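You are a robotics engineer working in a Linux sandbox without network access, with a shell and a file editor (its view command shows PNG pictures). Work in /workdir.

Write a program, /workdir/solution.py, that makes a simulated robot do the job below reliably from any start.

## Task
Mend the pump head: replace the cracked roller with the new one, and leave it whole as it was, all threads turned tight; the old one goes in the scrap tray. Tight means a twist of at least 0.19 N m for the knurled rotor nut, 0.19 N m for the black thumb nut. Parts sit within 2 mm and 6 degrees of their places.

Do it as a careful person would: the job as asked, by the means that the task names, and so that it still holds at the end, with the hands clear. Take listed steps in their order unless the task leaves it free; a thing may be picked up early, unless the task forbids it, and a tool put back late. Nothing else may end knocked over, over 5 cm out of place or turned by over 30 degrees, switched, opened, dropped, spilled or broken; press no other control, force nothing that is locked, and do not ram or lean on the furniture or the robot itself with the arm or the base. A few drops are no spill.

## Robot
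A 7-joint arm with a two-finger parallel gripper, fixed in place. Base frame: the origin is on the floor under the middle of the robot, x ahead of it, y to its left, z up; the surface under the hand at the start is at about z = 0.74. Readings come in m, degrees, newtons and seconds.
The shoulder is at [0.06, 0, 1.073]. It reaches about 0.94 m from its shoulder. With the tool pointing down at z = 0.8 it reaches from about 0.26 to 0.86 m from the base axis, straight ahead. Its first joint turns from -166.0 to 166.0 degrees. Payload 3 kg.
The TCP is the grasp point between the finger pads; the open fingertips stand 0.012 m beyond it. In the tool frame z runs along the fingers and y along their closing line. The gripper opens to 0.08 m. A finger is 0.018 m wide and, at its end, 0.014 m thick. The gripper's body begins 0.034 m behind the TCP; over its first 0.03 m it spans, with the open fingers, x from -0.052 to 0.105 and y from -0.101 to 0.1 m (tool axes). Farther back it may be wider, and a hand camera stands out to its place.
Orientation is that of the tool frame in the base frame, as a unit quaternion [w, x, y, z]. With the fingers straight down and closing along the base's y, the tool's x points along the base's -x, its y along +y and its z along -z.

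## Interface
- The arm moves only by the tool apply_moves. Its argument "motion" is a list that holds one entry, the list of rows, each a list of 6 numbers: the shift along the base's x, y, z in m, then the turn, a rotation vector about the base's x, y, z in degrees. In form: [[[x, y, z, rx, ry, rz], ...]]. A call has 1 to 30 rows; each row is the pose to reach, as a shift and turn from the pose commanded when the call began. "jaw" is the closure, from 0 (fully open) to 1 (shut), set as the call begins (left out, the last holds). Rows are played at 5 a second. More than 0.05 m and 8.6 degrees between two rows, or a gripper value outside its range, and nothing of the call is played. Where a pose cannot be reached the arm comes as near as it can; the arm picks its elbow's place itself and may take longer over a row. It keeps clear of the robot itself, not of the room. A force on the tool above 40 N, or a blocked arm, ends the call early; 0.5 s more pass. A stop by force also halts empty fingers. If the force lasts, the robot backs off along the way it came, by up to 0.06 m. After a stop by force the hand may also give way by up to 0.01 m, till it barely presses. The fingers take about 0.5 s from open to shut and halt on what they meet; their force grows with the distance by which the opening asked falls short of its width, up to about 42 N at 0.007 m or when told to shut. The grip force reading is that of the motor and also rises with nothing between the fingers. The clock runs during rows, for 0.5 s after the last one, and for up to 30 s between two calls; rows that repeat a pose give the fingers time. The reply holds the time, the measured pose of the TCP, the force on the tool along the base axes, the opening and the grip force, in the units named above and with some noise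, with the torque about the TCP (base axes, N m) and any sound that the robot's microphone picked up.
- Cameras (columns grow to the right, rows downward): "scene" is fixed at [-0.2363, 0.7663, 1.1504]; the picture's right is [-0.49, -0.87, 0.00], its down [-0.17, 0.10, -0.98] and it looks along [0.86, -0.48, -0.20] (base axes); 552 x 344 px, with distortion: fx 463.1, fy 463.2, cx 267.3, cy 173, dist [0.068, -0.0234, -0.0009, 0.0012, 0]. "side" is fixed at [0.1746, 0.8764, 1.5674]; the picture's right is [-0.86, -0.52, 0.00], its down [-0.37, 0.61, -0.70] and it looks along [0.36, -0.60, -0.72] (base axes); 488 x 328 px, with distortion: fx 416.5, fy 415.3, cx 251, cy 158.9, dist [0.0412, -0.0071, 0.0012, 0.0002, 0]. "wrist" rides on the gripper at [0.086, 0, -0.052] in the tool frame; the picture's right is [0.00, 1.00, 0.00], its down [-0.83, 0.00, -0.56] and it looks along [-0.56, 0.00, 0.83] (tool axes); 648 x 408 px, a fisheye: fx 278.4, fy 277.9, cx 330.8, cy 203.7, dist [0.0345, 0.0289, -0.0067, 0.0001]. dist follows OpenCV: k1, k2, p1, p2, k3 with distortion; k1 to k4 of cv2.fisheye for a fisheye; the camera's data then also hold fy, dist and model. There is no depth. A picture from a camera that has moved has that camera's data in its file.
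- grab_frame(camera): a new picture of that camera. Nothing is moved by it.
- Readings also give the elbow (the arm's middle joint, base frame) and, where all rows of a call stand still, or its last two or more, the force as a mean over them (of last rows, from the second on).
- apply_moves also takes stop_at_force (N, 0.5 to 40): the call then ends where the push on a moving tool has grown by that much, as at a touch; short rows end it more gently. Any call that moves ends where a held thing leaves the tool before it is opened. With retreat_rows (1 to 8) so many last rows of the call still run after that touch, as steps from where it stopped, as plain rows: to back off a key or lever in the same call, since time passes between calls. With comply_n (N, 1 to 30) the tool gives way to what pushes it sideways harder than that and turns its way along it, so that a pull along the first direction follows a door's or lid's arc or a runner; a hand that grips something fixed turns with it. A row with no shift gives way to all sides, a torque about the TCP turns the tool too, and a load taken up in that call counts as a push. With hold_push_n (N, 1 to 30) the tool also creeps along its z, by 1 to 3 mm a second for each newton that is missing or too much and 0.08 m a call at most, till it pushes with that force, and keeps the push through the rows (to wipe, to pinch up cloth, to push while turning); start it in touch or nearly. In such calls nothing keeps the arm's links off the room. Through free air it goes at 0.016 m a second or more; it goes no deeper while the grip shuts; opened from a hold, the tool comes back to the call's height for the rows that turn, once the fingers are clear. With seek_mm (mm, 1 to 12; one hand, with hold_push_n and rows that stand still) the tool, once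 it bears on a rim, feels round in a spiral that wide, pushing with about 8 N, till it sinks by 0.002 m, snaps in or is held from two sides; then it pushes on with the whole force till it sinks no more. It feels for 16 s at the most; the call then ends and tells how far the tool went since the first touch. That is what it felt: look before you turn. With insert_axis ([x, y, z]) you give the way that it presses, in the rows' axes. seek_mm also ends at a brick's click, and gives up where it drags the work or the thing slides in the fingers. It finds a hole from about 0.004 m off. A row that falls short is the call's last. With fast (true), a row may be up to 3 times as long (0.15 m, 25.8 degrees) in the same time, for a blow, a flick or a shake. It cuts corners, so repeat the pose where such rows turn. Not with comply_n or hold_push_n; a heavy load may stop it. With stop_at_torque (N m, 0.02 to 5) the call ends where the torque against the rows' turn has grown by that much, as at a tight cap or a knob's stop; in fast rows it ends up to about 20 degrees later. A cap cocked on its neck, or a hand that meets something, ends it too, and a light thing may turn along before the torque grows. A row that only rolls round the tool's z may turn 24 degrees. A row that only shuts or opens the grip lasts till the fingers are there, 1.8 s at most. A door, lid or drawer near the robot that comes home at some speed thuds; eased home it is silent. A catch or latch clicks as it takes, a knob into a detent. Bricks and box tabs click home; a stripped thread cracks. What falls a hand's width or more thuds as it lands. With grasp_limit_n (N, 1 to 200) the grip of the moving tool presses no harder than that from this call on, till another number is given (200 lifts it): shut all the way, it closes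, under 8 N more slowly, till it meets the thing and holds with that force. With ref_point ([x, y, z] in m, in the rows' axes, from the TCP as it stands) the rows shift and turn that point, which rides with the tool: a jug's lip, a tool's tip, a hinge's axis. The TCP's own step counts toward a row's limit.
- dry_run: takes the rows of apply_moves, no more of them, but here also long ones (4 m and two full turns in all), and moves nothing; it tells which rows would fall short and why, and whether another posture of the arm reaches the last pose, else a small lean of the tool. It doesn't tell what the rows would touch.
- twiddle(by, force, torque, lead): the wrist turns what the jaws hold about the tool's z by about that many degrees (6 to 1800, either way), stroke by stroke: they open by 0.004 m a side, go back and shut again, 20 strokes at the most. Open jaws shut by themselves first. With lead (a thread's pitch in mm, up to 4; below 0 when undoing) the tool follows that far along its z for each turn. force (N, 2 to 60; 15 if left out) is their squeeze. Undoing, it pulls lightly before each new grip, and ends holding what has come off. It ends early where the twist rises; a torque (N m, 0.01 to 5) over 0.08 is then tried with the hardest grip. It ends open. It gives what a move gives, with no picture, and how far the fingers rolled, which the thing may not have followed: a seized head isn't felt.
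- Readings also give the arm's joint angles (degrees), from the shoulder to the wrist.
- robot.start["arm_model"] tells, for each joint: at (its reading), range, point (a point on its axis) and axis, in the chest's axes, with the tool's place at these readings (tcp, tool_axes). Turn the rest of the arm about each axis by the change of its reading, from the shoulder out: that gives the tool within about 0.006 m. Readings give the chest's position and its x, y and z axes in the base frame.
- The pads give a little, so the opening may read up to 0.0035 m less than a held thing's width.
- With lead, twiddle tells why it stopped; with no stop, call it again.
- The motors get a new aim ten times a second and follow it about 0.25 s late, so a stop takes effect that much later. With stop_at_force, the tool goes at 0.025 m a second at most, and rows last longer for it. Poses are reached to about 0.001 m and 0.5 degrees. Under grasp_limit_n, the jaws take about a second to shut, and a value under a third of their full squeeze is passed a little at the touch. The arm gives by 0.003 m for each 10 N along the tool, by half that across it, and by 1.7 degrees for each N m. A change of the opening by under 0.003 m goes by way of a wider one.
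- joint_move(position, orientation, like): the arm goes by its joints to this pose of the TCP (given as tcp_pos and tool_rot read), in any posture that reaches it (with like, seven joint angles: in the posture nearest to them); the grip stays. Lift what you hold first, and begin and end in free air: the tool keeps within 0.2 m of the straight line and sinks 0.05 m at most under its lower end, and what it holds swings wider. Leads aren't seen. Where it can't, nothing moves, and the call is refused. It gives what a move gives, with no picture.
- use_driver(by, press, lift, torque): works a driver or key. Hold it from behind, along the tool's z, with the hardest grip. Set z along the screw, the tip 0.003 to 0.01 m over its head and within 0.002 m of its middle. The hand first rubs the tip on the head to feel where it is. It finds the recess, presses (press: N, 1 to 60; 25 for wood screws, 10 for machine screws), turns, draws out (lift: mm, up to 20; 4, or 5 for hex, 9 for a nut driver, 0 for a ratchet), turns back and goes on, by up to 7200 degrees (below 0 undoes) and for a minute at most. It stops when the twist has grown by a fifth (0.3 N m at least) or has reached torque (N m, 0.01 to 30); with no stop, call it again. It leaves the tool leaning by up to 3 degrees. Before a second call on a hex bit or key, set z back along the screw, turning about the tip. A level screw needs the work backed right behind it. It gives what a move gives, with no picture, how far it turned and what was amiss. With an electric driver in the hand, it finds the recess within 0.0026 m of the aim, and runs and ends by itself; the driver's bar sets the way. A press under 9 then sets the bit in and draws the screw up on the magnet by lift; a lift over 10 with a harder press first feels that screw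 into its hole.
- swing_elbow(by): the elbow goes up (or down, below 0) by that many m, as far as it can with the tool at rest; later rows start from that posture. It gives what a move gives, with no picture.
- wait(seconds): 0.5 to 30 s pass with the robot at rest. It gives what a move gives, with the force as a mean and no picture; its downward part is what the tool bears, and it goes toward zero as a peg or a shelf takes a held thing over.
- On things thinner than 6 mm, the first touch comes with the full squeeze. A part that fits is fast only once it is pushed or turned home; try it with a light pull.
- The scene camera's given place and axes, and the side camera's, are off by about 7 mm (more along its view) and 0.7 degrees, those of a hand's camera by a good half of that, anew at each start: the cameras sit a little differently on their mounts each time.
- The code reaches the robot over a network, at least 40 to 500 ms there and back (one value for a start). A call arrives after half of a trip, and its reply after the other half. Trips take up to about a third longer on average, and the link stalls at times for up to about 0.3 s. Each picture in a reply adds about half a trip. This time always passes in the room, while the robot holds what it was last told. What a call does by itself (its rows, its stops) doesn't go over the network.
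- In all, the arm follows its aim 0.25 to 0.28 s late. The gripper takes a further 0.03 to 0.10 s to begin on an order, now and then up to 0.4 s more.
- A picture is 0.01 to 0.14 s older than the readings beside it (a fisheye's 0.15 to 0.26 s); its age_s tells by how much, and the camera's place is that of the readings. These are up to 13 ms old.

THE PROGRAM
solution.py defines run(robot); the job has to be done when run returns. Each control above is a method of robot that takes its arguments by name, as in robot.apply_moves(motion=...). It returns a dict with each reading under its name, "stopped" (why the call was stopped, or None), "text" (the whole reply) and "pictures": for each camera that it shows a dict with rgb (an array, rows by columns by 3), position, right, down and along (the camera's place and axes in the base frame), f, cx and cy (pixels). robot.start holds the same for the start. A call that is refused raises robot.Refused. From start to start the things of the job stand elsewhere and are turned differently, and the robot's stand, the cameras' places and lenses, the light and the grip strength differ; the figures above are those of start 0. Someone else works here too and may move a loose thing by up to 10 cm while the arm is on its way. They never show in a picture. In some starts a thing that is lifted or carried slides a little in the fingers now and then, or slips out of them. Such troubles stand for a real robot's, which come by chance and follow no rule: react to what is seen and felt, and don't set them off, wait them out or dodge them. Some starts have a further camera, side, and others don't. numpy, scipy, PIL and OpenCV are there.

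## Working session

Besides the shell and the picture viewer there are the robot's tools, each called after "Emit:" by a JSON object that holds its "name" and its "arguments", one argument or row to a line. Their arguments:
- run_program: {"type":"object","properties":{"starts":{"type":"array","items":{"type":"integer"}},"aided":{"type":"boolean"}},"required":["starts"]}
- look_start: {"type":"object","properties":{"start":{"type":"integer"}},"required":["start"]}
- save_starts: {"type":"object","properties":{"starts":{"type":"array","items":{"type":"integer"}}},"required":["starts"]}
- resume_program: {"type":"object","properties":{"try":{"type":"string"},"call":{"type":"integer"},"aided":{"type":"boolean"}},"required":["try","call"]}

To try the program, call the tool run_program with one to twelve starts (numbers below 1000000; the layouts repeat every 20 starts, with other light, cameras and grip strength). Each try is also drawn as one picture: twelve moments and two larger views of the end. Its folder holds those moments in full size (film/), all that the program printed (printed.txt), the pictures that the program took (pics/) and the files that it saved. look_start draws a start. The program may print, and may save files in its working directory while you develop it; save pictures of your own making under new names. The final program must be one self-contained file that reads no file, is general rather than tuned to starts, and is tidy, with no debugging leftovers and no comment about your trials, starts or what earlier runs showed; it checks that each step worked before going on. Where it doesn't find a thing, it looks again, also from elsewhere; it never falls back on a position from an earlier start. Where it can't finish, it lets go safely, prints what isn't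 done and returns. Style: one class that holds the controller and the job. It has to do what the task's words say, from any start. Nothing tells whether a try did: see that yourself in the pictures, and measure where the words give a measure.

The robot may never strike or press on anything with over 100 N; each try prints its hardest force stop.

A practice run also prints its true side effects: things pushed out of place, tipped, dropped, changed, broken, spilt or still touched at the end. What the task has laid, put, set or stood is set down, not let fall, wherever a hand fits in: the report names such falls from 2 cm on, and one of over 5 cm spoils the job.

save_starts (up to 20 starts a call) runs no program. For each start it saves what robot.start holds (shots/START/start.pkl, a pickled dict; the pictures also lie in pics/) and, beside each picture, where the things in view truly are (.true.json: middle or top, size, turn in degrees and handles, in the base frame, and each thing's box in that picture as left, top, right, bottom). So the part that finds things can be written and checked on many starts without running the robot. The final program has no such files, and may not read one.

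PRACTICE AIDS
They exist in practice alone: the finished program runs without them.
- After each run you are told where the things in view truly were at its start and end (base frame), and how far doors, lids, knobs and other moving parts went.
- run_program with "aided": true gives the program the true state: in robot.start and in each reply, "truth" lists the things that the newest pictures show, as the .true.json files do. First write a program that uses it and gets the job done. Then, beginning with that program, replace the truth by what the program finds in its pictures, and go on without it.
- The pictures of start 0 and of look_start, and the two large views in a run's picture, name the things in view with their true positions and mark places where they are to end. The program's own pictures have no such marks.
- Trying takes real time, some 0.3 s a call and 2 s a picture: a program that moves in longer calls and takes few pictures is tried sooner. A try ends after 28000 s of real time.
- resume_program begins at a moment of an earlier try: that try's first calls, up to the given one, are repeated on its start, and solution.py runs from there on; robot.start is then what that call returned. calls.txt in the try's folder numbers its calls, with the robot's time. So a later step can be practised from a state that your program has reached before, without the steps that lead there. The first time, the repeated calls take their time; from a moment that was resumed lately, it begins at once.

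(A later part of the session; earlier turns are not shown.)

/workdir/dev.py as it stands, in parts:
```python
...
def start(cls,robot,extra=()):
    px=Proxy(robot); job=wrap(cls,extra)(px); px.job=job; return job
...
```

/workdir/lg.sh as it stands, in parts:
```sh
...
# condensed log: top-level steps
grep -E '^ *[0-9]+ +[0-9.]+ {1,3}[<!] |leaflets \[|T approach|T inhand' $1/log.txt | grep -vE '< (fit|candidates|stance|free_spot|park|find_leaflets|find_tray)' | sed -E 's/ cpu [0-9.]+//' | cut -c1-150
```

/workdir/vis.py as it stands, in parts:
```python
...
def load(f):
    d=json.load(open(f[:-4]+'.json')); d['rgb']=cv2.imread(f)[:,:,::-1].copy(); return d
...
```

```bash
cd /workdir && awk '$1>=622 && $1<=637' runs/029_start144/log.txt | sed -E 's/ +/ /g; s/cpu [0-9.]+//' | grep -vE 'picture|track_pump' | cut -c1-210; echo; awk '$1>=495 && $1<=507' runs/029_start159/log.txt | sed -E 's/ +/ /g; s/cpu [0-9.]+//' | grep -vE 'picture|track_pump' | cut -c1-250; echo;  awk '$1>=392 && $1<=413' runs/029_start145/log.txt | sed -E 's/ +/ /g; s/cpu [0-9.]+//' | grep -vE 'picture|track_pump' | cut -c1-210
```

```text
 622 1007.1 . apply 2 {'jaw': 0.6} [ 259.9 -200.6 14.6] j7=17 F=[-0.3 -0.1 -0.3] Mz=0.01 w=32.2 
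 622 1007.1 < put_down = True 
 622 1007.1 < park = None 
 622 1007.1 < fetch new roller = True 
 622 1007.1 < stand_up new roller = None 
 622 1007.1 > approach new roller 2 postures ()
 623 1009.6 . apply 10 [ 260.8 -201.2 215.5] j7=7 F=[-0.3 1. -0.5] Mz=0.01 w=32.2 
 624 1011.8 . apply 8 [ 259.5 -200.2 214.4] j7=-45 F=[-0.4 -0.9 0.9] Mz=-0.03 w=32.2 
 625 1013.0 . wait {'seconds': 0.6} [ 259.4 -200.2 214.7] j7=-45 F=[-0.3 0. -0. ] Mz=0.02 w=32.2 [-89 18 36 117 -14 49 -45]
 626 1013.0 < candidates new roller = ([ 397.1 -479.2 739.4 390.2]) 
 626 1013.0 < recognise = (lying, [ 399.7 -480.6 739.4 396.1]) 
 626 1013.0 < stance new roller = (540.19, 0) 
 627 1014.4 . apply 2 {'jaw': 0.6} [ 260. -201.3 214.4] j7=-46 F=[0.3 0.5 0.2] Mz=0.0 w=32.2 
 628 1020.9 . apply 30 {'stop_at_force': 4} [ 259.6 -199.8 82.1] j7=-37 F=[ 0.5 0.6 -0.1] Mz=-0.02 w=32.2 
 629 1021.9 . apply 2 {'stop_at_force': 4} [ 259.4 -199.8 82.2] j7=-37 F=[0. 0.3 0.2] Mz=-0.01 w=32.2 
 630 1023.0 . wait {'seconds': 0.6} [ 259.4 -199.8 82.2] j7=-37 F=[0. 0.1 0.1] Mz=0.0 w=32.2 [-83 33 28 118 -26 35 -37]
 631 1023.0 < recognise = (lying, [ 399. -480.7 741.2 396.1]) 
 631 1023.0 < recognise = (lying, [ 400.3 -480.7 739.4 395.8]) 
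 631 1023.0 < approach new roller = (lying, 540.19, 0) 
 631 1023.0 T approach new roller lying [ 260. -199.8 0. ] err [0.3 0.3 0.4] tilt 90
 631 1023.0 > stand_up new roller lying ()
 632 1025.8 . apply 7 [ 260.3 -199.6 214.3] j7=-46 F=[ 0.2 0.4 -0.2] Mz=0.02 w=32.2 
 633 1028.2 . apply 9 {'jaw': 0.6} [ 259.6 -200. 215. ] j7=-45 F=[0.2 0.4 0.8] Mz=0.01 w=32.2 
 633 1028.2 > grasp new roller [ 406.8 -476. 755.9] rot
 634 1034.8 . apply 30 {'stop_at_force': 4} [ 257.6 -195.5 97.5] j7=-35 F=[ 0.2 -0.4 -0.2] Mz=-0.03 w=32.2 
 635 1039.2 . apply 19 {'stop_at_force': 4} [ 255.4 -192.9 31.3] j7=-31 F=[-1.2 -0.7 1.8] Mz=-0.01 w=32.2 
 636 1040.2 . apply 6 {'stop_at_force': 4} [ 255.1 -193. 30.8] j7=-31 F=[-1.1 -0.3 2.1] Mz=0.04 w=32.2 r 3: TOUCH 
 636 1040.2 < grasp new roller = False 
 636 1040.2 < stand_up new roller = None 
 636 1040.2 > approach new roller 2 postures ()
 637 1042.6 . apply 9 [ 253.8 -193.1 214.5] j7=-44 F=[ 0.9 -0.1 -0.3] Mz=-0.03 w=32.2 

 495 840.4 < recognise = (inverted, [513.6 -30.6 738.7 309.7]) 
 495 840.4 < recognise = (inverted, [513.1 -30.7 739.4 309.5]) 
 495 840.4 < approach rotor plate = (inverted, 564.25, 0) 
 495 840.4 T approach rotor plate inverted [ 10.3 -185.6 0. ] err [ 5.1 0.3 -0.6] tilt 180
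 495 840.4 > turn_over rotor plate inverted
 495 840.4 > free_spot rotor plate
 496 843.1 . apply 7 [ 10.9 -185.1 216.9] j7=-28 F=[ 0.4 -1. -0.1] Mz=0.02 w=36.1 
 497 844.8 . apply 5 [ 132.4 -225.4 216.3] j7=-18 F=[ 0.4 0.4 -0.1] Mz=-0.02 w=36.1 
 498 846.1 . wait {'seconds': 0.6} [ 132.1 -225.2 216.2] j7=-18 F=[-0.1 0.1 -0.2] Mz=-0.02 w=36.1 [-11 -8 -10 147 -2 41 -18]
 499 846.1 < free_spot rotor plate = [ 498.1 -280.4 739.4 269.9] 
 500 848.6 . apply 6 {'jaw': 0.7} [ 14.9 -216.8 215.3] j7=-52 F=[-0.9 -0.3 -0.4] Mz=-0.01 w=23.8 
 500 848.6 > grasp inverted [481.6 -36. 759.4] rot
 501 854.7 . apply 30 {'stop_at_force': 4} [ 14.1 -215.9 111.2] j7=-25 F=[ 1.4 -0.1 0.5] Mz=0.03 w=23.8 
 502 855.6 . apply 18 {'stop_at_force': 4} [ 14.8 -216.3 108.9] j7=-26 F=[-0.1 -0.2 -0.1] Mz=-0.01 w=23.8 
 503 856.9 . apply 3 {'stop_at_force': 5} [ 15.2 -216.2 108.2] j7=-26 F=[-0.9 0.3 -0.8] Mz=-0.02 w=23.8 
 504 858.2 . apply 3 {'stop_at_force': 5} [ 16.6 -217. 109.2] j7=-26 F=[0.5 0.3 0. ] Mz=0.0 w=23.8 
 505 859.5 . apply 3 {'stop_at_force': 5} [ 16.1 -217.6 109. ] j7=-26 F=[0. 0. 0.6] Mz=0.03 w=23.8 
 506 860.6 . apply 30 {'stop_at_force': 4} [ 16.8 -217. 106.3] j7=-26 F=[-0.6 0. -0.6] Mz=0.01 w=23.8 
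 506 860.6 < grasp = False 
 506 860.6 < turn_over rotor plate = None 
 506 860.6 > approach rotor plate 2 postures ()
 507 862.6 . apply 6 [ 17.5 -218.8 214.8] j7=59 F=[-0.8 -0.7 -0.7] Mz=0.01 w=23.8 

 392 688.0 . apply 5 {'jaw': 0.55} [-24.9 -91.5 214.7] j7=5 F=[ 0. -0.5 0.6] Mz=0.0 w=36.0 
 393 694.7 . apply 30 {'stop_at_force': 4} [-23.8 -91.7 81.7] j7=20 F=[ 0.5 -0.8 0. ] Mz=0.02 w=36.0 
 394 696.2 . apply 4 {'stop_at_force': 4} [-23.5 -91.6 72.5] j7=21 F=[0.1 0.1 0.9] Mz=0.01 w=36.0 
 395 697.6 . wait {'seconds': 0.6} [-23.5 -91.7 72.5] j7=21 F=[-0.1 0.3 0. ] Mz=-0.02 w=36.0 [ 29 27 11 132 -29 7 21]
 396 697.6 < recognise = (rotor nut, [462.3 396.8 740.1 315.4]) 
 396 697.6 < recognise = (rotor nut, [462.7 397.3 739.5 315.4]) 
 396 697.6 < approach rotor nut = (rotor nut, 585.38, -15) 
 396 697.6 T approach rotor nut rotor nut [-23.3 -90.8 0. ] err [ 0.7 0.3 -0.5] tilt 0
 396 697.6 > grasp rotor nut [462.7 397.3 759. ] rot
 397 701.8 . apply 12 {'stop_at_force': 4} [-22.6 -90.7 36.7] j7=23 F=[ 0.2 -0.5 0.6] Mz=-0.01 w=36.0 r 11: TOUCH 
 397 701.8 < grasp rotor nut = False 
 397 701.8 > approach rotor nut 3 postures (585.38)
 398 704.3 . apply 9 [-23.4 -91.4 214.6] j7=5 F=[ 0.2 -0.2 -0.3] Mz=-0.04 w=36.0 
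 399 705.7 . apply 3 [-23.5 -91.3 214.6] j7=5 F=[ 0.1 -0.4 -0.1] Mz=0.03 w=36.0 
 400 707.0 . wait {'seconds': 0.6} [-23.2 -91.3 214.6] j7=5 F=[ 0.4 0.3 -0.1] Mz=0.01 w=36.0 [ 17 13 29 122 -8 47 5]
 401 707.0 < candidates rotor nut = ([462.7 395.8 739.5 315.4]) 
 401 707.0 < recognise = (rotor nut, [462.7 396.8 739.5 315.4]) 
 401 707.0 < stance rotor nut = (555.38, 0) 
 402 709.3 . apply 5 {'jaw': 0.55} [-22.9 -91.4 214.4] j7=34 F=[ 0.6 -0.2 -0.5] Mz=-0.05 w=36.0 
 403 716.3 . apply 30 {'stop_at_force': 4} [-23.3 -90.8 84.7] j7=40 F=[-0.1 1.2 0.2] Mz=-0.04 w=36.0 r 30: TOUCH 
 404 717.6 . wait {'seconds': 0.6} [-23.3 -90.8 84.7] j7=40 F=[0. 0.2 0.1] Mz=-0.02 w=36.0 [ 24 28 19 123 -17 31 40]
 405 717.6 < recognise = (rotor nut, [462.3 396.5 740.7 315.4]) 
 405 717.6 < recognise = (lying, [462.4 396.9 739.5 382.5]) 
 405 717.6 < approach rotor nut = (lying, 555.38, 0) 
 405 717.6 T approach rotor nut lying [-23.2 -91.3 0. ] err [ 0.4 -0.1 -0.5] tilt 0
 405 717.6 > stand_up rotor nut lying (585.38)
 405 717.6 > fetch rotor nut [462.4 396.9 748.5] (585.38, 427.51, 337.51)
 405 717.6 < stance rotor nut = (375.38, 45) 
 405 717.6 > free_spot rotor nut
 406 721.3 . apply 7 [-22.8 -91.6 213.7] j7=34 F=[-0.7 -0.2 0.4] Mz=-0.01 w=36.0 
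 407 723.5 . apply 7 [ 130.4 -225.1 214.5] j7=-22 F=[-0.4 0.6 0.1] Mz=0.0 w=36.0 
 408 724.8 . wait {'seconds': 0.6} [ 130.2 -225.1 214.5] j7=-22 F=[-0.2 0.1 -0.2] Mz=0.0 w=36.0 [ 8 -5 17 143 2 41 -22]
 409 724.8 < free_spot rotor nut = [587.7 120.6 739.5 315.4] 
 410 730.2 . apply 21 {'jaw': np.float64(0.57)} [-23.7 -91.6 215.7] j7=-63 F=[ 0.1 -0.5 0.5] Mz=0.02 w=34.7 
 411 737.0 . apply 30 {'stop_at_force': 3} [-23.7 -91.1 127. ] j7=-46 F=[ 0.3 -0.5 0.5] Mz=0.0 w=34.7 
 412 740.4 . apply 30 {'stop_at_force': 3} [-23.7 -91.5 94.8] j7=-42 F=[0.5 0.5 1.1] Mz=-0.01 w=34.7 r 13: TOUCH 
 413 741.5 . apply 2 [-23.7 -91.6 96. ] j7=-42 F=[-0.3 0. -0.3] Mz=0.01 w=34.7 
 413 741.5 < fetch rotor nut = False 
 413 741.5 < stand_up rotor nut = None 
 413 741.5 > approach rotor nut 3 postures (585.38)
```

```bash
cd /workdir && ls runs/029_start143/film runs/029_start143/pics | tail -22 | tr '\n' ' '; awk '$1>=245 && $1<=268' runs/029_start143/log.txt | sed -E 's/ +/ /g; s/cpu [0-9.]+//' | grep -vE 'track_pump' | cut -c1-150; python3 - <<'P'
import pickle
st=pickle.load(open('/workdir/shots/0/start.pkl','rb'))
for k,v in st['arm_model'].items(): print(k,v)
P
```

```text
328_wrist.json 328_wrist.png 335_wrist.json 335_wrist.png 344_wrist.json 344_wrist.png 352_wrist.json 352_wrist.png 360_wrist.json 360_wrist.png 368_wrist.json 368_wrist.png 375_wrist.json 375_wrist.png 382_wrist.json 382_wrist.png 390_wrist.json 390_wrist.png 397_wrist.json 397_wrist.png 405_wrist.json 405_wrist.png  245 406.3 . apply 9 {'stop_at_force': 4} [ 0.1 0.5 186.8] j7=8 F=[-0.4 -0.3 -0.6] Mz=0.01 w=32.9 
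 246 408.6 . apply 8 {'stop_at_force': 4} [ -0.4 0. 168.2] j7=9 F=[ 0.3 1.2 -1.4] Mz=0.02 w=32.9 
 247 409.8 . apply 2 {'jaw': 1.0} [ -0.4 0.1 167.9] j7=9 F=[-0.4 -0.2 0.3] Mz=-0.03 w=23.1 
 247 409.8 < grasp cover = True 
 248 412.7 . apply 11 {'stop_at_force': 10} [ -0.3 0.4 197.6] j7=8 F=[-0.4 0.5 -1. ] Mz=0.01 w=23.1 
 248 412.7 < take_off cover = True 
 248 412.7 > park
 248 412.7 > carry [261.8 424.4 759.2] rot
 249 413.8 . apply 2 [ -0.2 -0.1 204.2] j7=8 F=[ 0. 0.1 -1.3] Mz=0.03 w=23.1 
 250 414.8 . apply 2 [ -7. -7.2 204.6] j7=8 F=[ 0.9 0.1 -1.8] Mz=0.0 w=23.1 
 251 415.6 . apply 1 [ -6.9 -6.9 204.4] j7=8 F=[-0.2 -0.2 -0.8] Mz=0.0 w=23.1 
 251 415.6 X DROP cover [ -6.9 -6.9 204.4]
 252 417.7 . apply 6 {'jaw': 0.53} [ -6.9 -7. 204.4] j7=8 F=[-0.5 -0.3 0. ] Mz=-0.05 w=37.8 
 253 418.9 . apply 2 {'jaw': 1.0} [ -6.9 -7. 204.4] j7=8 F=[-0.3 -0. -0.1] Mz=0.02 w=0.0 
 253 418.9 ! carry InterruptedError('the cover slipped out of the fingers')
 253 418.9 ! park InterruptedError('the cover slipped out of the fingers')
 253 418.9 > feel cover
 254 420.0 . apply 2 [ -6.6 -7.7 214.9] j7=8 F=[0.4 1. 0.5] Mz=-0.01 w=0.0 
 255 421.0 . apply 2 [ 0.2 -0.3 215.2] j7=8 F=[-0.2 0.5 -0.5] Mz=-0.02 w=0.0 
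 256 422.3 . wait {'seconds': 0.6} [ 0.2 -0.3 215.5] j7=8 F=[-0.1 0.1 -0.1] Mz=0.0 w=0.0 [ 18 29 28 100 -16 56 8]
 257 422.3 . picture 43
 257 422.3 pump [545. 445.3 739.3 314.8]
 258 423.8 . apply 2 {'jaw': 0.88} [ 0.2 -0.3 215.4] j7=8 F=[-0.1 0.1 0. ] Mz=-0.01 w=10.0 
 259 424.8 . apply 2 [ 0.3 -0.2 212.2] j7=8 F=[-0.1 -0.4 -0.1] Mz=0.03 w=10.0 
 260 426.8 . apply 10 {'stop_at_force': 5} [ 1. -0.1 200.1] j7=8 F=[-0.4 -1. 0.7] Mz=-0.01 w=10.0 r 7: TOUCH 
 261 427.9 . apply 2 [ 0.6 0.6 214.5] j7=8 F=[ 1.5 -0.3 -0.1] Mz=-0.01 w=10.0 
 261 427.9 < feel cover = 17.80 
 261 427.9 > take_off cover 17.80
 262 428.9 . apply 2 [ 0.6 0.4 214.5] j7=8 F=[ 0.1 0.1 -0.1] Mz=0.01 w=10.0 
 263 430.1 . wait {'seconds': 0.6} [ 0.5 0.5 214.5] j7=8 F=[-0. 0.1 -0. ] Mz=-0.01 w=10.0 [ 18 29 28 100 -16 56 8]
 264 430.1 . picture 44
 264 430.1 pump [545. 445.3 739.3 314.8]
 265 431.6 . apply 2 {'jaw': 0.58} [ 0.8 -0.3 214.4] j7=7 F=[-0. -0.1 0.2] Mz=-0.04 w=33.0 
 265 431.6 > grasp cover [545. 445.3 924.6] rot
 266 433.0 . apply 4 {'stop_at_force': 4} [ 0.6 0.1 203.9] j7=8 F=[ 0.2 -0.4 0.6] Mz=0.02 w=33.0 
 267 434.5 . apply 8 {'stop_at_force': 4} [ 0.7 0.2 200. ] j7=8 F=[ 0.1 -0.2 1.4] Mz=-0.02 w=33.0 r 4: TOUCH 
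 267 434.5 < grasp cover = False 
 267 434.5 < take_off cover = False 
 267 434.5 > feel cover
 268 435.5 . apply 2 [ 0.8 -0.2 214.7] j7=7 F=[ 0.3 -0.4 0.2] Mz=0.0 w=33.0 
at [77.02, -14.48, 1.26, 119.26, 0.32, 75.22, 78.16]
range [[-164.0, 164.0], [-99.0, 99.0], [-164.0, 164.0], [6.0, 174.0], [-164.0, 164.0], [-33.0, 179.0], [-209.0, 119.0]]
point [[0.06, 0.0, 0.0], [0.06, 0.0, 0.0], [0.0422, -0.077, 0.306], [0.0584, 0.0012, 0.3266], [0.1385, 0.3853, 0.3084], [0.1385, 0.3853, 0.3084], [0.1565, 0.4714, 0.2014]]
axis [[0.0, 0.0, 1.0], [-0.9744, 0.2246, 0.0], [-0.0562, -0.2437, 0.9682], [-0.979, 0.2038, -0.0055], [0.1984, 0.9463, -0.2551], [-0.9787, 0.2052, -0.0001], [0.0001, 0.0, -1.0]]
slides [False, False, False, False, False, False, False]
tcp [0.1565, 0.4714, 0.1014]
tool_axes [[-1.0, 0.0, -0.0001], [0.0, 1.0, 0.0], [0.0001, 0.0, -1.0]]
```

View /workdir/runs/029_start143/film.png

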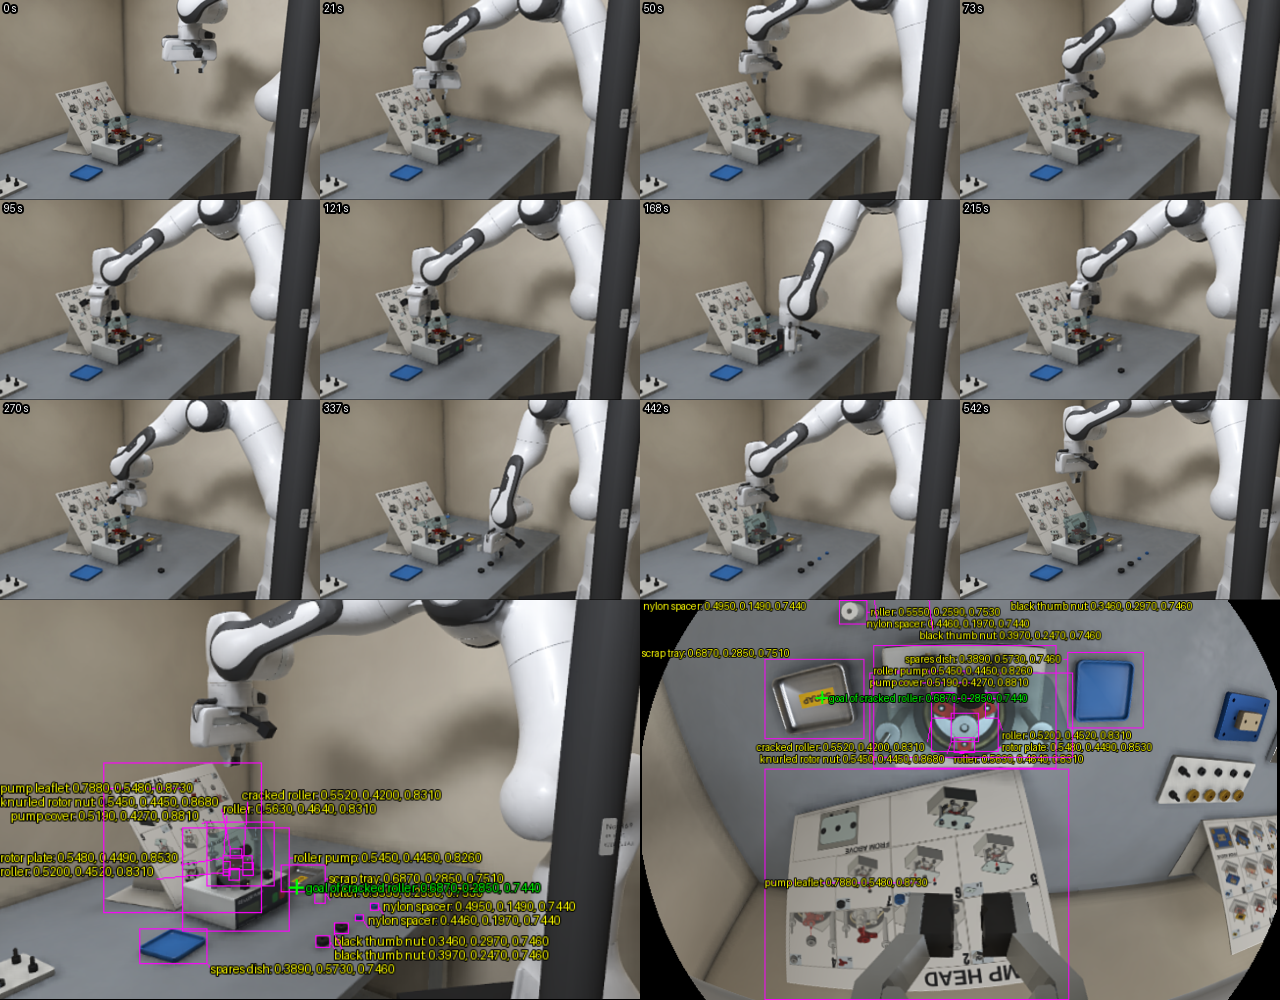

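```bash
cd /workdir && ls runs/029_start143/film | tr '\n' ' '; python3 - <<'P'
import cv2,glob,numpy as np,off
out=[]
for r in ('029_start143','029_start160'):
    f=sorted(glob.glob(f'runs/{r}/film/*'))
    print(f[-4:])
    a=cv2.imread([x for x in f if x.endswith(('png','jpg'))][11]); print(a.shape)
    j=off.job(r); w=cv2.imread(j.files[-1])
    out.append(np.hstack([cv2.resize(a,(652,408)),w]))
cv2.imwrite('tmp/a.png',np.vstack(out))
P
```

```text
00_0s.png 01_21s.png 02_50s.png 03_73s.png 04_95s.png 05_121s.png 06_168s.png 07_215s.png 08_270s.png 09_337s.png 10_442s.png 11_542s.png ['runs/029_start143/film/08_270s.png', 'runs/029_start143/film/09_337s.png', 'runs/029_start143/film/10_442s.png', 'runs/029_start143/film/11_542s.png']
(400, 640, 3)
['runs/029_start160/film/08_314s.png', 'runs/029_start160/film/09_388s.png', 'runs/029_start160/film/10_535s.png', 'runs/029_start160/film/11_595s.png']
(400, 640, 3)
```

View /workdir/tmp/a.png

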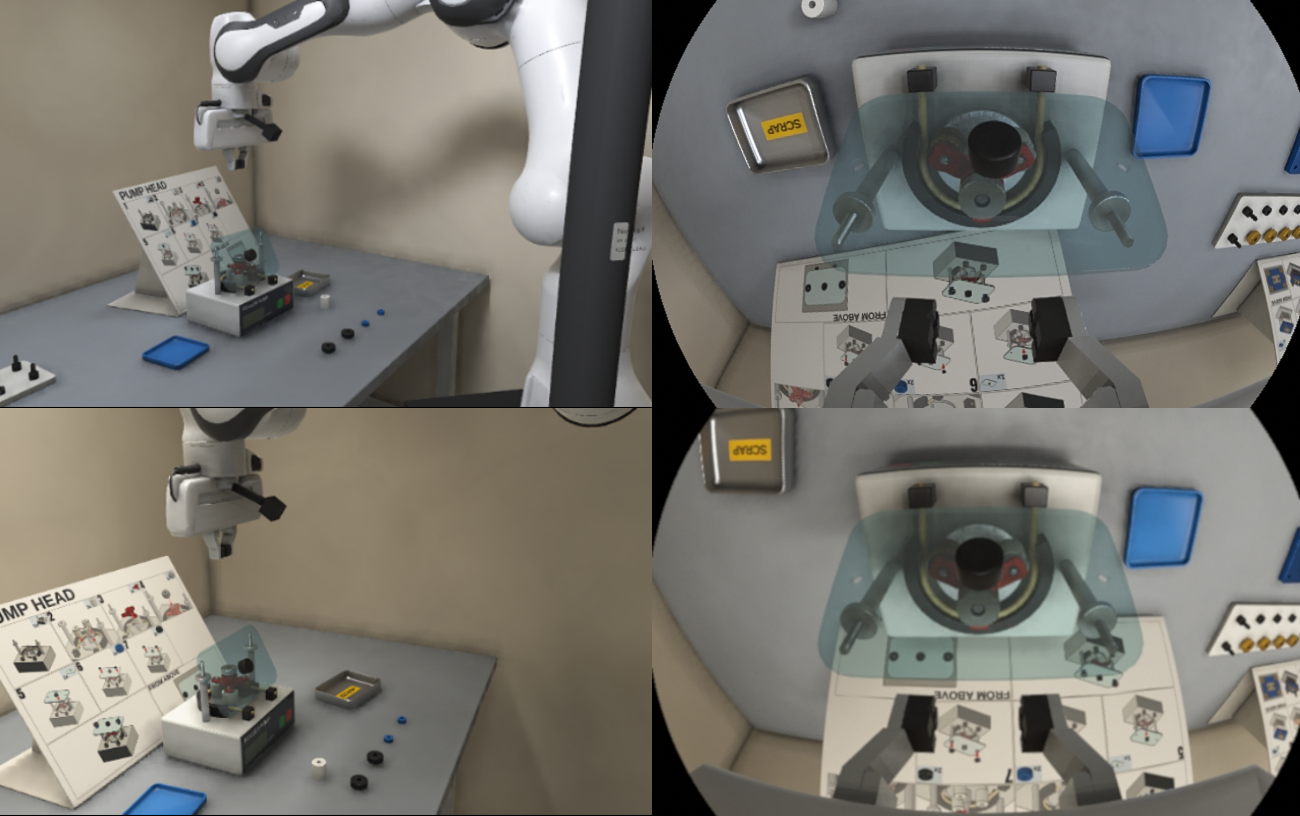

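```bash
cd /workdir && f(){ echo "== $1"; awk -v a=$2 -v b=$3 '$1>=a && $1<=b' runs/$1/log.txt | sed -E 's/ +/ /g; s/cpu [0-9.]+//; s/np.float64//' | grep -E 'stance|TOUCH|< fetch|find_by_pump .*=|T find|jaw.: 1.0|blocked' | cut -c1-140; }; f 028_start137 783 847; f 029_start147 390 466; f 029_start146 671 746; f 029_start149 600 690; f 029_start158 465 540
```

```text
== 028_start137
 783 1400.4 . apply 12 {'stop_at_force': 4} [ 56. -94.5 36.3] j7=-84 F=[-0.2 -0.2 0.3] Mz=-0.02 w=36.0 r 11: TOUCH 
 805 1432.8 < stance thumb nut = (525.29, 0) 
 832 1482.3 < find_by_pump thumb nut = [ 509. -229. 748.2] 
 832 1482.3 T find_by_pump thumb nut [ 58.5 -91.5 9. ] err [ 3. -2. 2.2] tilt 0
 832 1482.3 < stance thumb nut = (540.29, -30) 
 839 1505.8 . apply 11 {'stop_at_force': 3} [ 58.7 -90.7 15.7] j7=-124 F=[-0.3 0. 0.3] Mz=-0.01 w=35.3 r 11: TOUCH 
 841 1508.3 . apply 2 {'jaw': 1.0} [ 58.7 -90.7 17.1] j7=-124 F=[-0.1 -0.1 -0.2] Mz=0.01 w=24.6 
 846 1523.6 . apply 14 {'stop_at_force': 3} [ 260. -199.2 16.5] j7=-150 F=[ 0. -0.5 0.5] Mz=-0.05 w=24.6 r 11: TOUCH 
 847 1525.0 < fetch thumb nut = True 
== 029_start147
 390 629.4 T find_on_pump rotor plate [ 1.1 -57.7 81.8] err [ 1.3 -5.2 1. ] tilt 0
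 390 629.4 < stance rotor plate = (570.28, 0) 
 396 646.1 . apply 15 {'stop_at_force': 3} [ 0.9 -57. 103.3] j7=21 F=[-0.4 -0.6 0.8] Mz=-0.06 w=36.8 r 10: TOUCH 
 397 647.1 < fetch rotor plate = False 
 407 657.5 T find_on_pump rotor plate [ 4.5 -58.5 77. ] err [ 3.1 -8.2 -3.8] tilt 0
 407 657.5 < stance rotor plate = (600.28, 0) 
 413 673.9 . apply 16 {'stop_at_force': 3} [ 4.1 -59.3 103.2] j7=-9 F=[ 0.4 -0.1 1.4] Mz=0.0 w=36.8 r 10: TOUCH 
 414 674.9 < fetch rotor plate = False 
 424 685.1 T find_on_pump rotor plate [ 3. -57. 77.] err [ 3.1 -6.1 -3.8] tilt 0
 424 685.1 < stance rotor plate = (645.28, 0) 
 430 701.8 . apply 17 {'stop_at_force': 3} [ 1.5 -58.3 109.3] j7=-54 F=[ 0. -0.3 0.8] Mz=0.0 w=36.8 r 9: TOUCH 
 431 702.8 < fetch rotor plate = False 
 441 714.1 T find_on_pump rotor plate [ 1. -57.6 81.9] err [ 1.2 -5.1 1.1] tilt 0
 441 714.1 < stance rotor plate = (360.28, 45) 
 447 732.2 . apply 15 {'stop_at_force': 3} [ -1. -58.3 116.1] j7=-47 F=[-2.2 -1. 2.3] Mz=0.15 w=36.8 r 7: TOUCH 
 448 733.2 < fetch rotor plate = False 
 458 746.2 T find_on_pump rotor plate [ 0.9 -57.3 81.4] err [ 1.3 -4.8 0.6] tilt 0
 458 746.2 < stance rotor plate = (600.28, 0) 
 464 762.6 . apply 15 {'stop_at_force': 3} [ 1. -55.9 103.3] j7=-11 F=[-0.2 0.5 -0.2] Mz=0.04 w=36.8 r 10: TOUCH 
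 465 763.6 < fetch rotor plate = False 
== 029_start146
 671 1313.6 T find_on_pump new roller [ 21. -43.5 80. ] err [ 8.7 -7.6 -5.7] tilt 0
 671 1313.6 < stance new roller = (584.87, 0) 
 677 1332.9 . apply 16 {'stop_at_force': 3} [ 22.1 -41.7 111.1] j7=-0 F=[0.4 0.1 1.5] Mz=-0.01 w=39.9 r 9: TOUCH 
 678 1334.1 < fetch new roller = False 
 688 1347.0 T find_on_pump new roller [ 21. -43.5 80. ] err [ 7.7 -7.6 -5.7] tilt 0
 688 1347.0 < stance new roller = (614.87, -30) 
 694 1366.0 . apply 16 {'stop_at_force': 3} [ 22.9 -42.9 113.4] j7=-72 F=[0.2 0.6 0.9] Mz=0.02 w=39.9 r 8: TOUCH 
 695 1367.2 < fetch new roller = False 
 705 1381.2 T find_on_pump new roller [ 19.5 -43.5 77. ] err [ 6.7 -6.5 -8.7] tilt 0
 705 1381.2 < stance new roller = (659.87, 0) 
 711 1399.5 . apply 17 {'stop_at_force': 3} [ 19.9 -42.7 124.3] j7=-80 F=[-0.1 -1.4 0.6] Mz=-0.02 w=39.9 r 4: TOUCH 
 712 1400.8 < fetch new roller = False 
 722 1415.2 T find_on_pump new roller [ 19.5 -43.5 77. ] err [ 6.7 -6.5 -8.7] tilt 0
 722 1415.2 < stance new roller = (554.87, 0) 
 727 1431.5 . apply 30 {'stop_at_force': 3} [ 20.5 -42.3 133.6] j7=19 F=[ 0.9 -0.7 0. ] Mz=0.03 w=39.9 r 30: TOUCH 
 728 1432.8 < fetch new roller = False 
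 738 1445.9 T find_on_pump new roller [ 21. -43.5 80. ] err [ 7.7 -7.6 -5.7] tilt 0
 738 1445.9 < stance new roller = (524.87, 0) 
 744 1464.4 . apply 16 {'stop_at_force': 3} [ 20.4 -42.6 112.4] j7=49 F=[-0.1 -0.1 -0.4] Mz=0.02 w=39.9 r 8: TOUCH 
 745 1465.7 < fetch new roller = False 
== 029_start149
 606 1029.8 < find_by_pump rotor nut = [439.8 412.5 748.7] 
 606 1029.8 T find_by_pump rotor nut [-51. -96. 9.] err [ 5.8 -1.5 -4.3] tilt 90
 606 1029.8 < stance rotor nut = (405.31, 45) 
 614 1047.6 < fetch rotor nut = False 
 628 1067.4 < find_by_pump rotor nut = [439.8 412.5 748.7] 
 628 1067.4 T find_by_pump rotor nut [-51. -96. 9.] err [ 5.8 -1.5 -4.3] tilt 90
 628 1067.4 < stance rotor nut = (375.31, 45) 
 634 1087.1 . apply 30 {'stop_at_force': 3} [-51.4 -96.9 82.6] j7=-35 F=[ 0.2 -0.5 0.9] Mz=0.05 w=35.0 r 18: TOUCH 
 635 1088.0 < fetch rotor nut = False 
 645 1101.7 < find_by_pump rotor nut = [439.8 412.5 748.7] 
 645 1101.7 T find_by_pump rotor nut [-51. -96. 9.] err [ 5.8 -1.5 -4.3] tilt 90
 645 1101.7 < stance rotor nut = (345.31, 45) 
 651 1120.5 . apply 30 {'stop_at_force': 3} [-51.5 -96.1 87.2] j7=-40 F=[-0.8 -1.1 1.7] Mz=0.0 w=35.1 r 16: TOUCH 
 652 1121.4 < fetch rotor nut = False 
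 662 1134.5 < find_by_pump rotor nut = [439.8 412.5 748.7] 
 662 1134.5 T find_by_pump rotor nut [-51. -96. 9.] err [ 5.8 -1.5 -4.3] tilt 90
 662 1134.5 < stance rotor nut = (315.31, 45) 
 667 1148.1 . apply 30 {'stop_at_force': 3} [-51.3 -96.6 138.7] j7=-39 F=[0.1 0. 0.9] Mz=0.04 w=35.0 r 27: TOUCH 
 668 1149.0 < fetch rotor nut = False 
 678 1161.0 < find_by_pump rotor nut = [439.8 412.5 748.7] 
 678 1161.0 T find_by_pump rotor nut [-51. -96. 9.] err [ 5.8 -1.5 -4.3] tilt 90
 678 1161.0 < stance rotor nut = (615.31, -30) 
 684 1178.1 . apply 30 {'stop_at_force': 3} [-51.8 -96.4 83. ] j7=-113 F=[0. 0.1 1.2] Mz=-0.05 w=35.0 r 17: TOUCH 
 685 1179.1 < fetch rotor nut = False 
 689 1184.1 < stance rotor nut = (585.31, 0) 
== 029_start158
 471 761.9 < find_by_pump rotor nut = [155.8 504.4 748.2] 
 471 761.9 T find_by_pump rotor nut [-13.5 -94.5 9. ] err [ 5.8 5.4 -23.8] tilt 180
 471 761.9 < stance rotor nut = (435.02, 45) 
 478 776.4 < fetch rotor nut = False 
 492 797.4 < find_by_pump rotor nut = [157.3 502.9 748.2] 
 492 797.4 T find_by_pump rotor nut [-12. -96. 9.] err [ 7.3 3.9 -23.8] tilt 180
 492 797.4 < stance rotor nut = (645.02, -30) 
 498 816.4 . apply 30 {'stop_at_force': 3} [-12.6 -98.5 50.7] j7=-127 F=[-0.7 0.3 1.7] Mz=0.03 w=35.3 r 28: TOUCH 
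 499 817.3 < fetch rotor nut = False 
 509 828.4 < find_by_pump rotor nut = [161.8 504.4 748.2] 
 509 828.4 T find_by_pump rotor nut [ -7.5 -94.5 9. ] err [ 11.8 4.4 -23.8] tilt 180
 509 828.4 < stance rotor nut = (405.02, 45) 
 518 853.5 . apply 30 {'stop_at_force': 3} [ -6.7 -94.5 87.5] j7=-25 F=[0.2 0.1 0.5] Mz=0.04 w=35.3 r 16: TOUCH 
 519 854.5 < fetch rotor nut = False 
 529 868.8 < find_by_pump rotor nut = [158.8 504.4 748.2] 
 529 868.8 T find_by_pump rotor nut [-10.5 -94.5 9. ] err [ 8.8 4.4 -23.8] tilt 180
 529 868.8 < stance rotor nut = (435.02, 45) 
 536 891.1 . apply 30 {'stop_at_force': 3} [-10.6 -94.2 78.5] j7=-22 F=[-0.2 -2.1 2.6] Mz=0.05 w=35.3 r 18: TOUCH 
 537 892.1 < fetch rotor nut = False 
```

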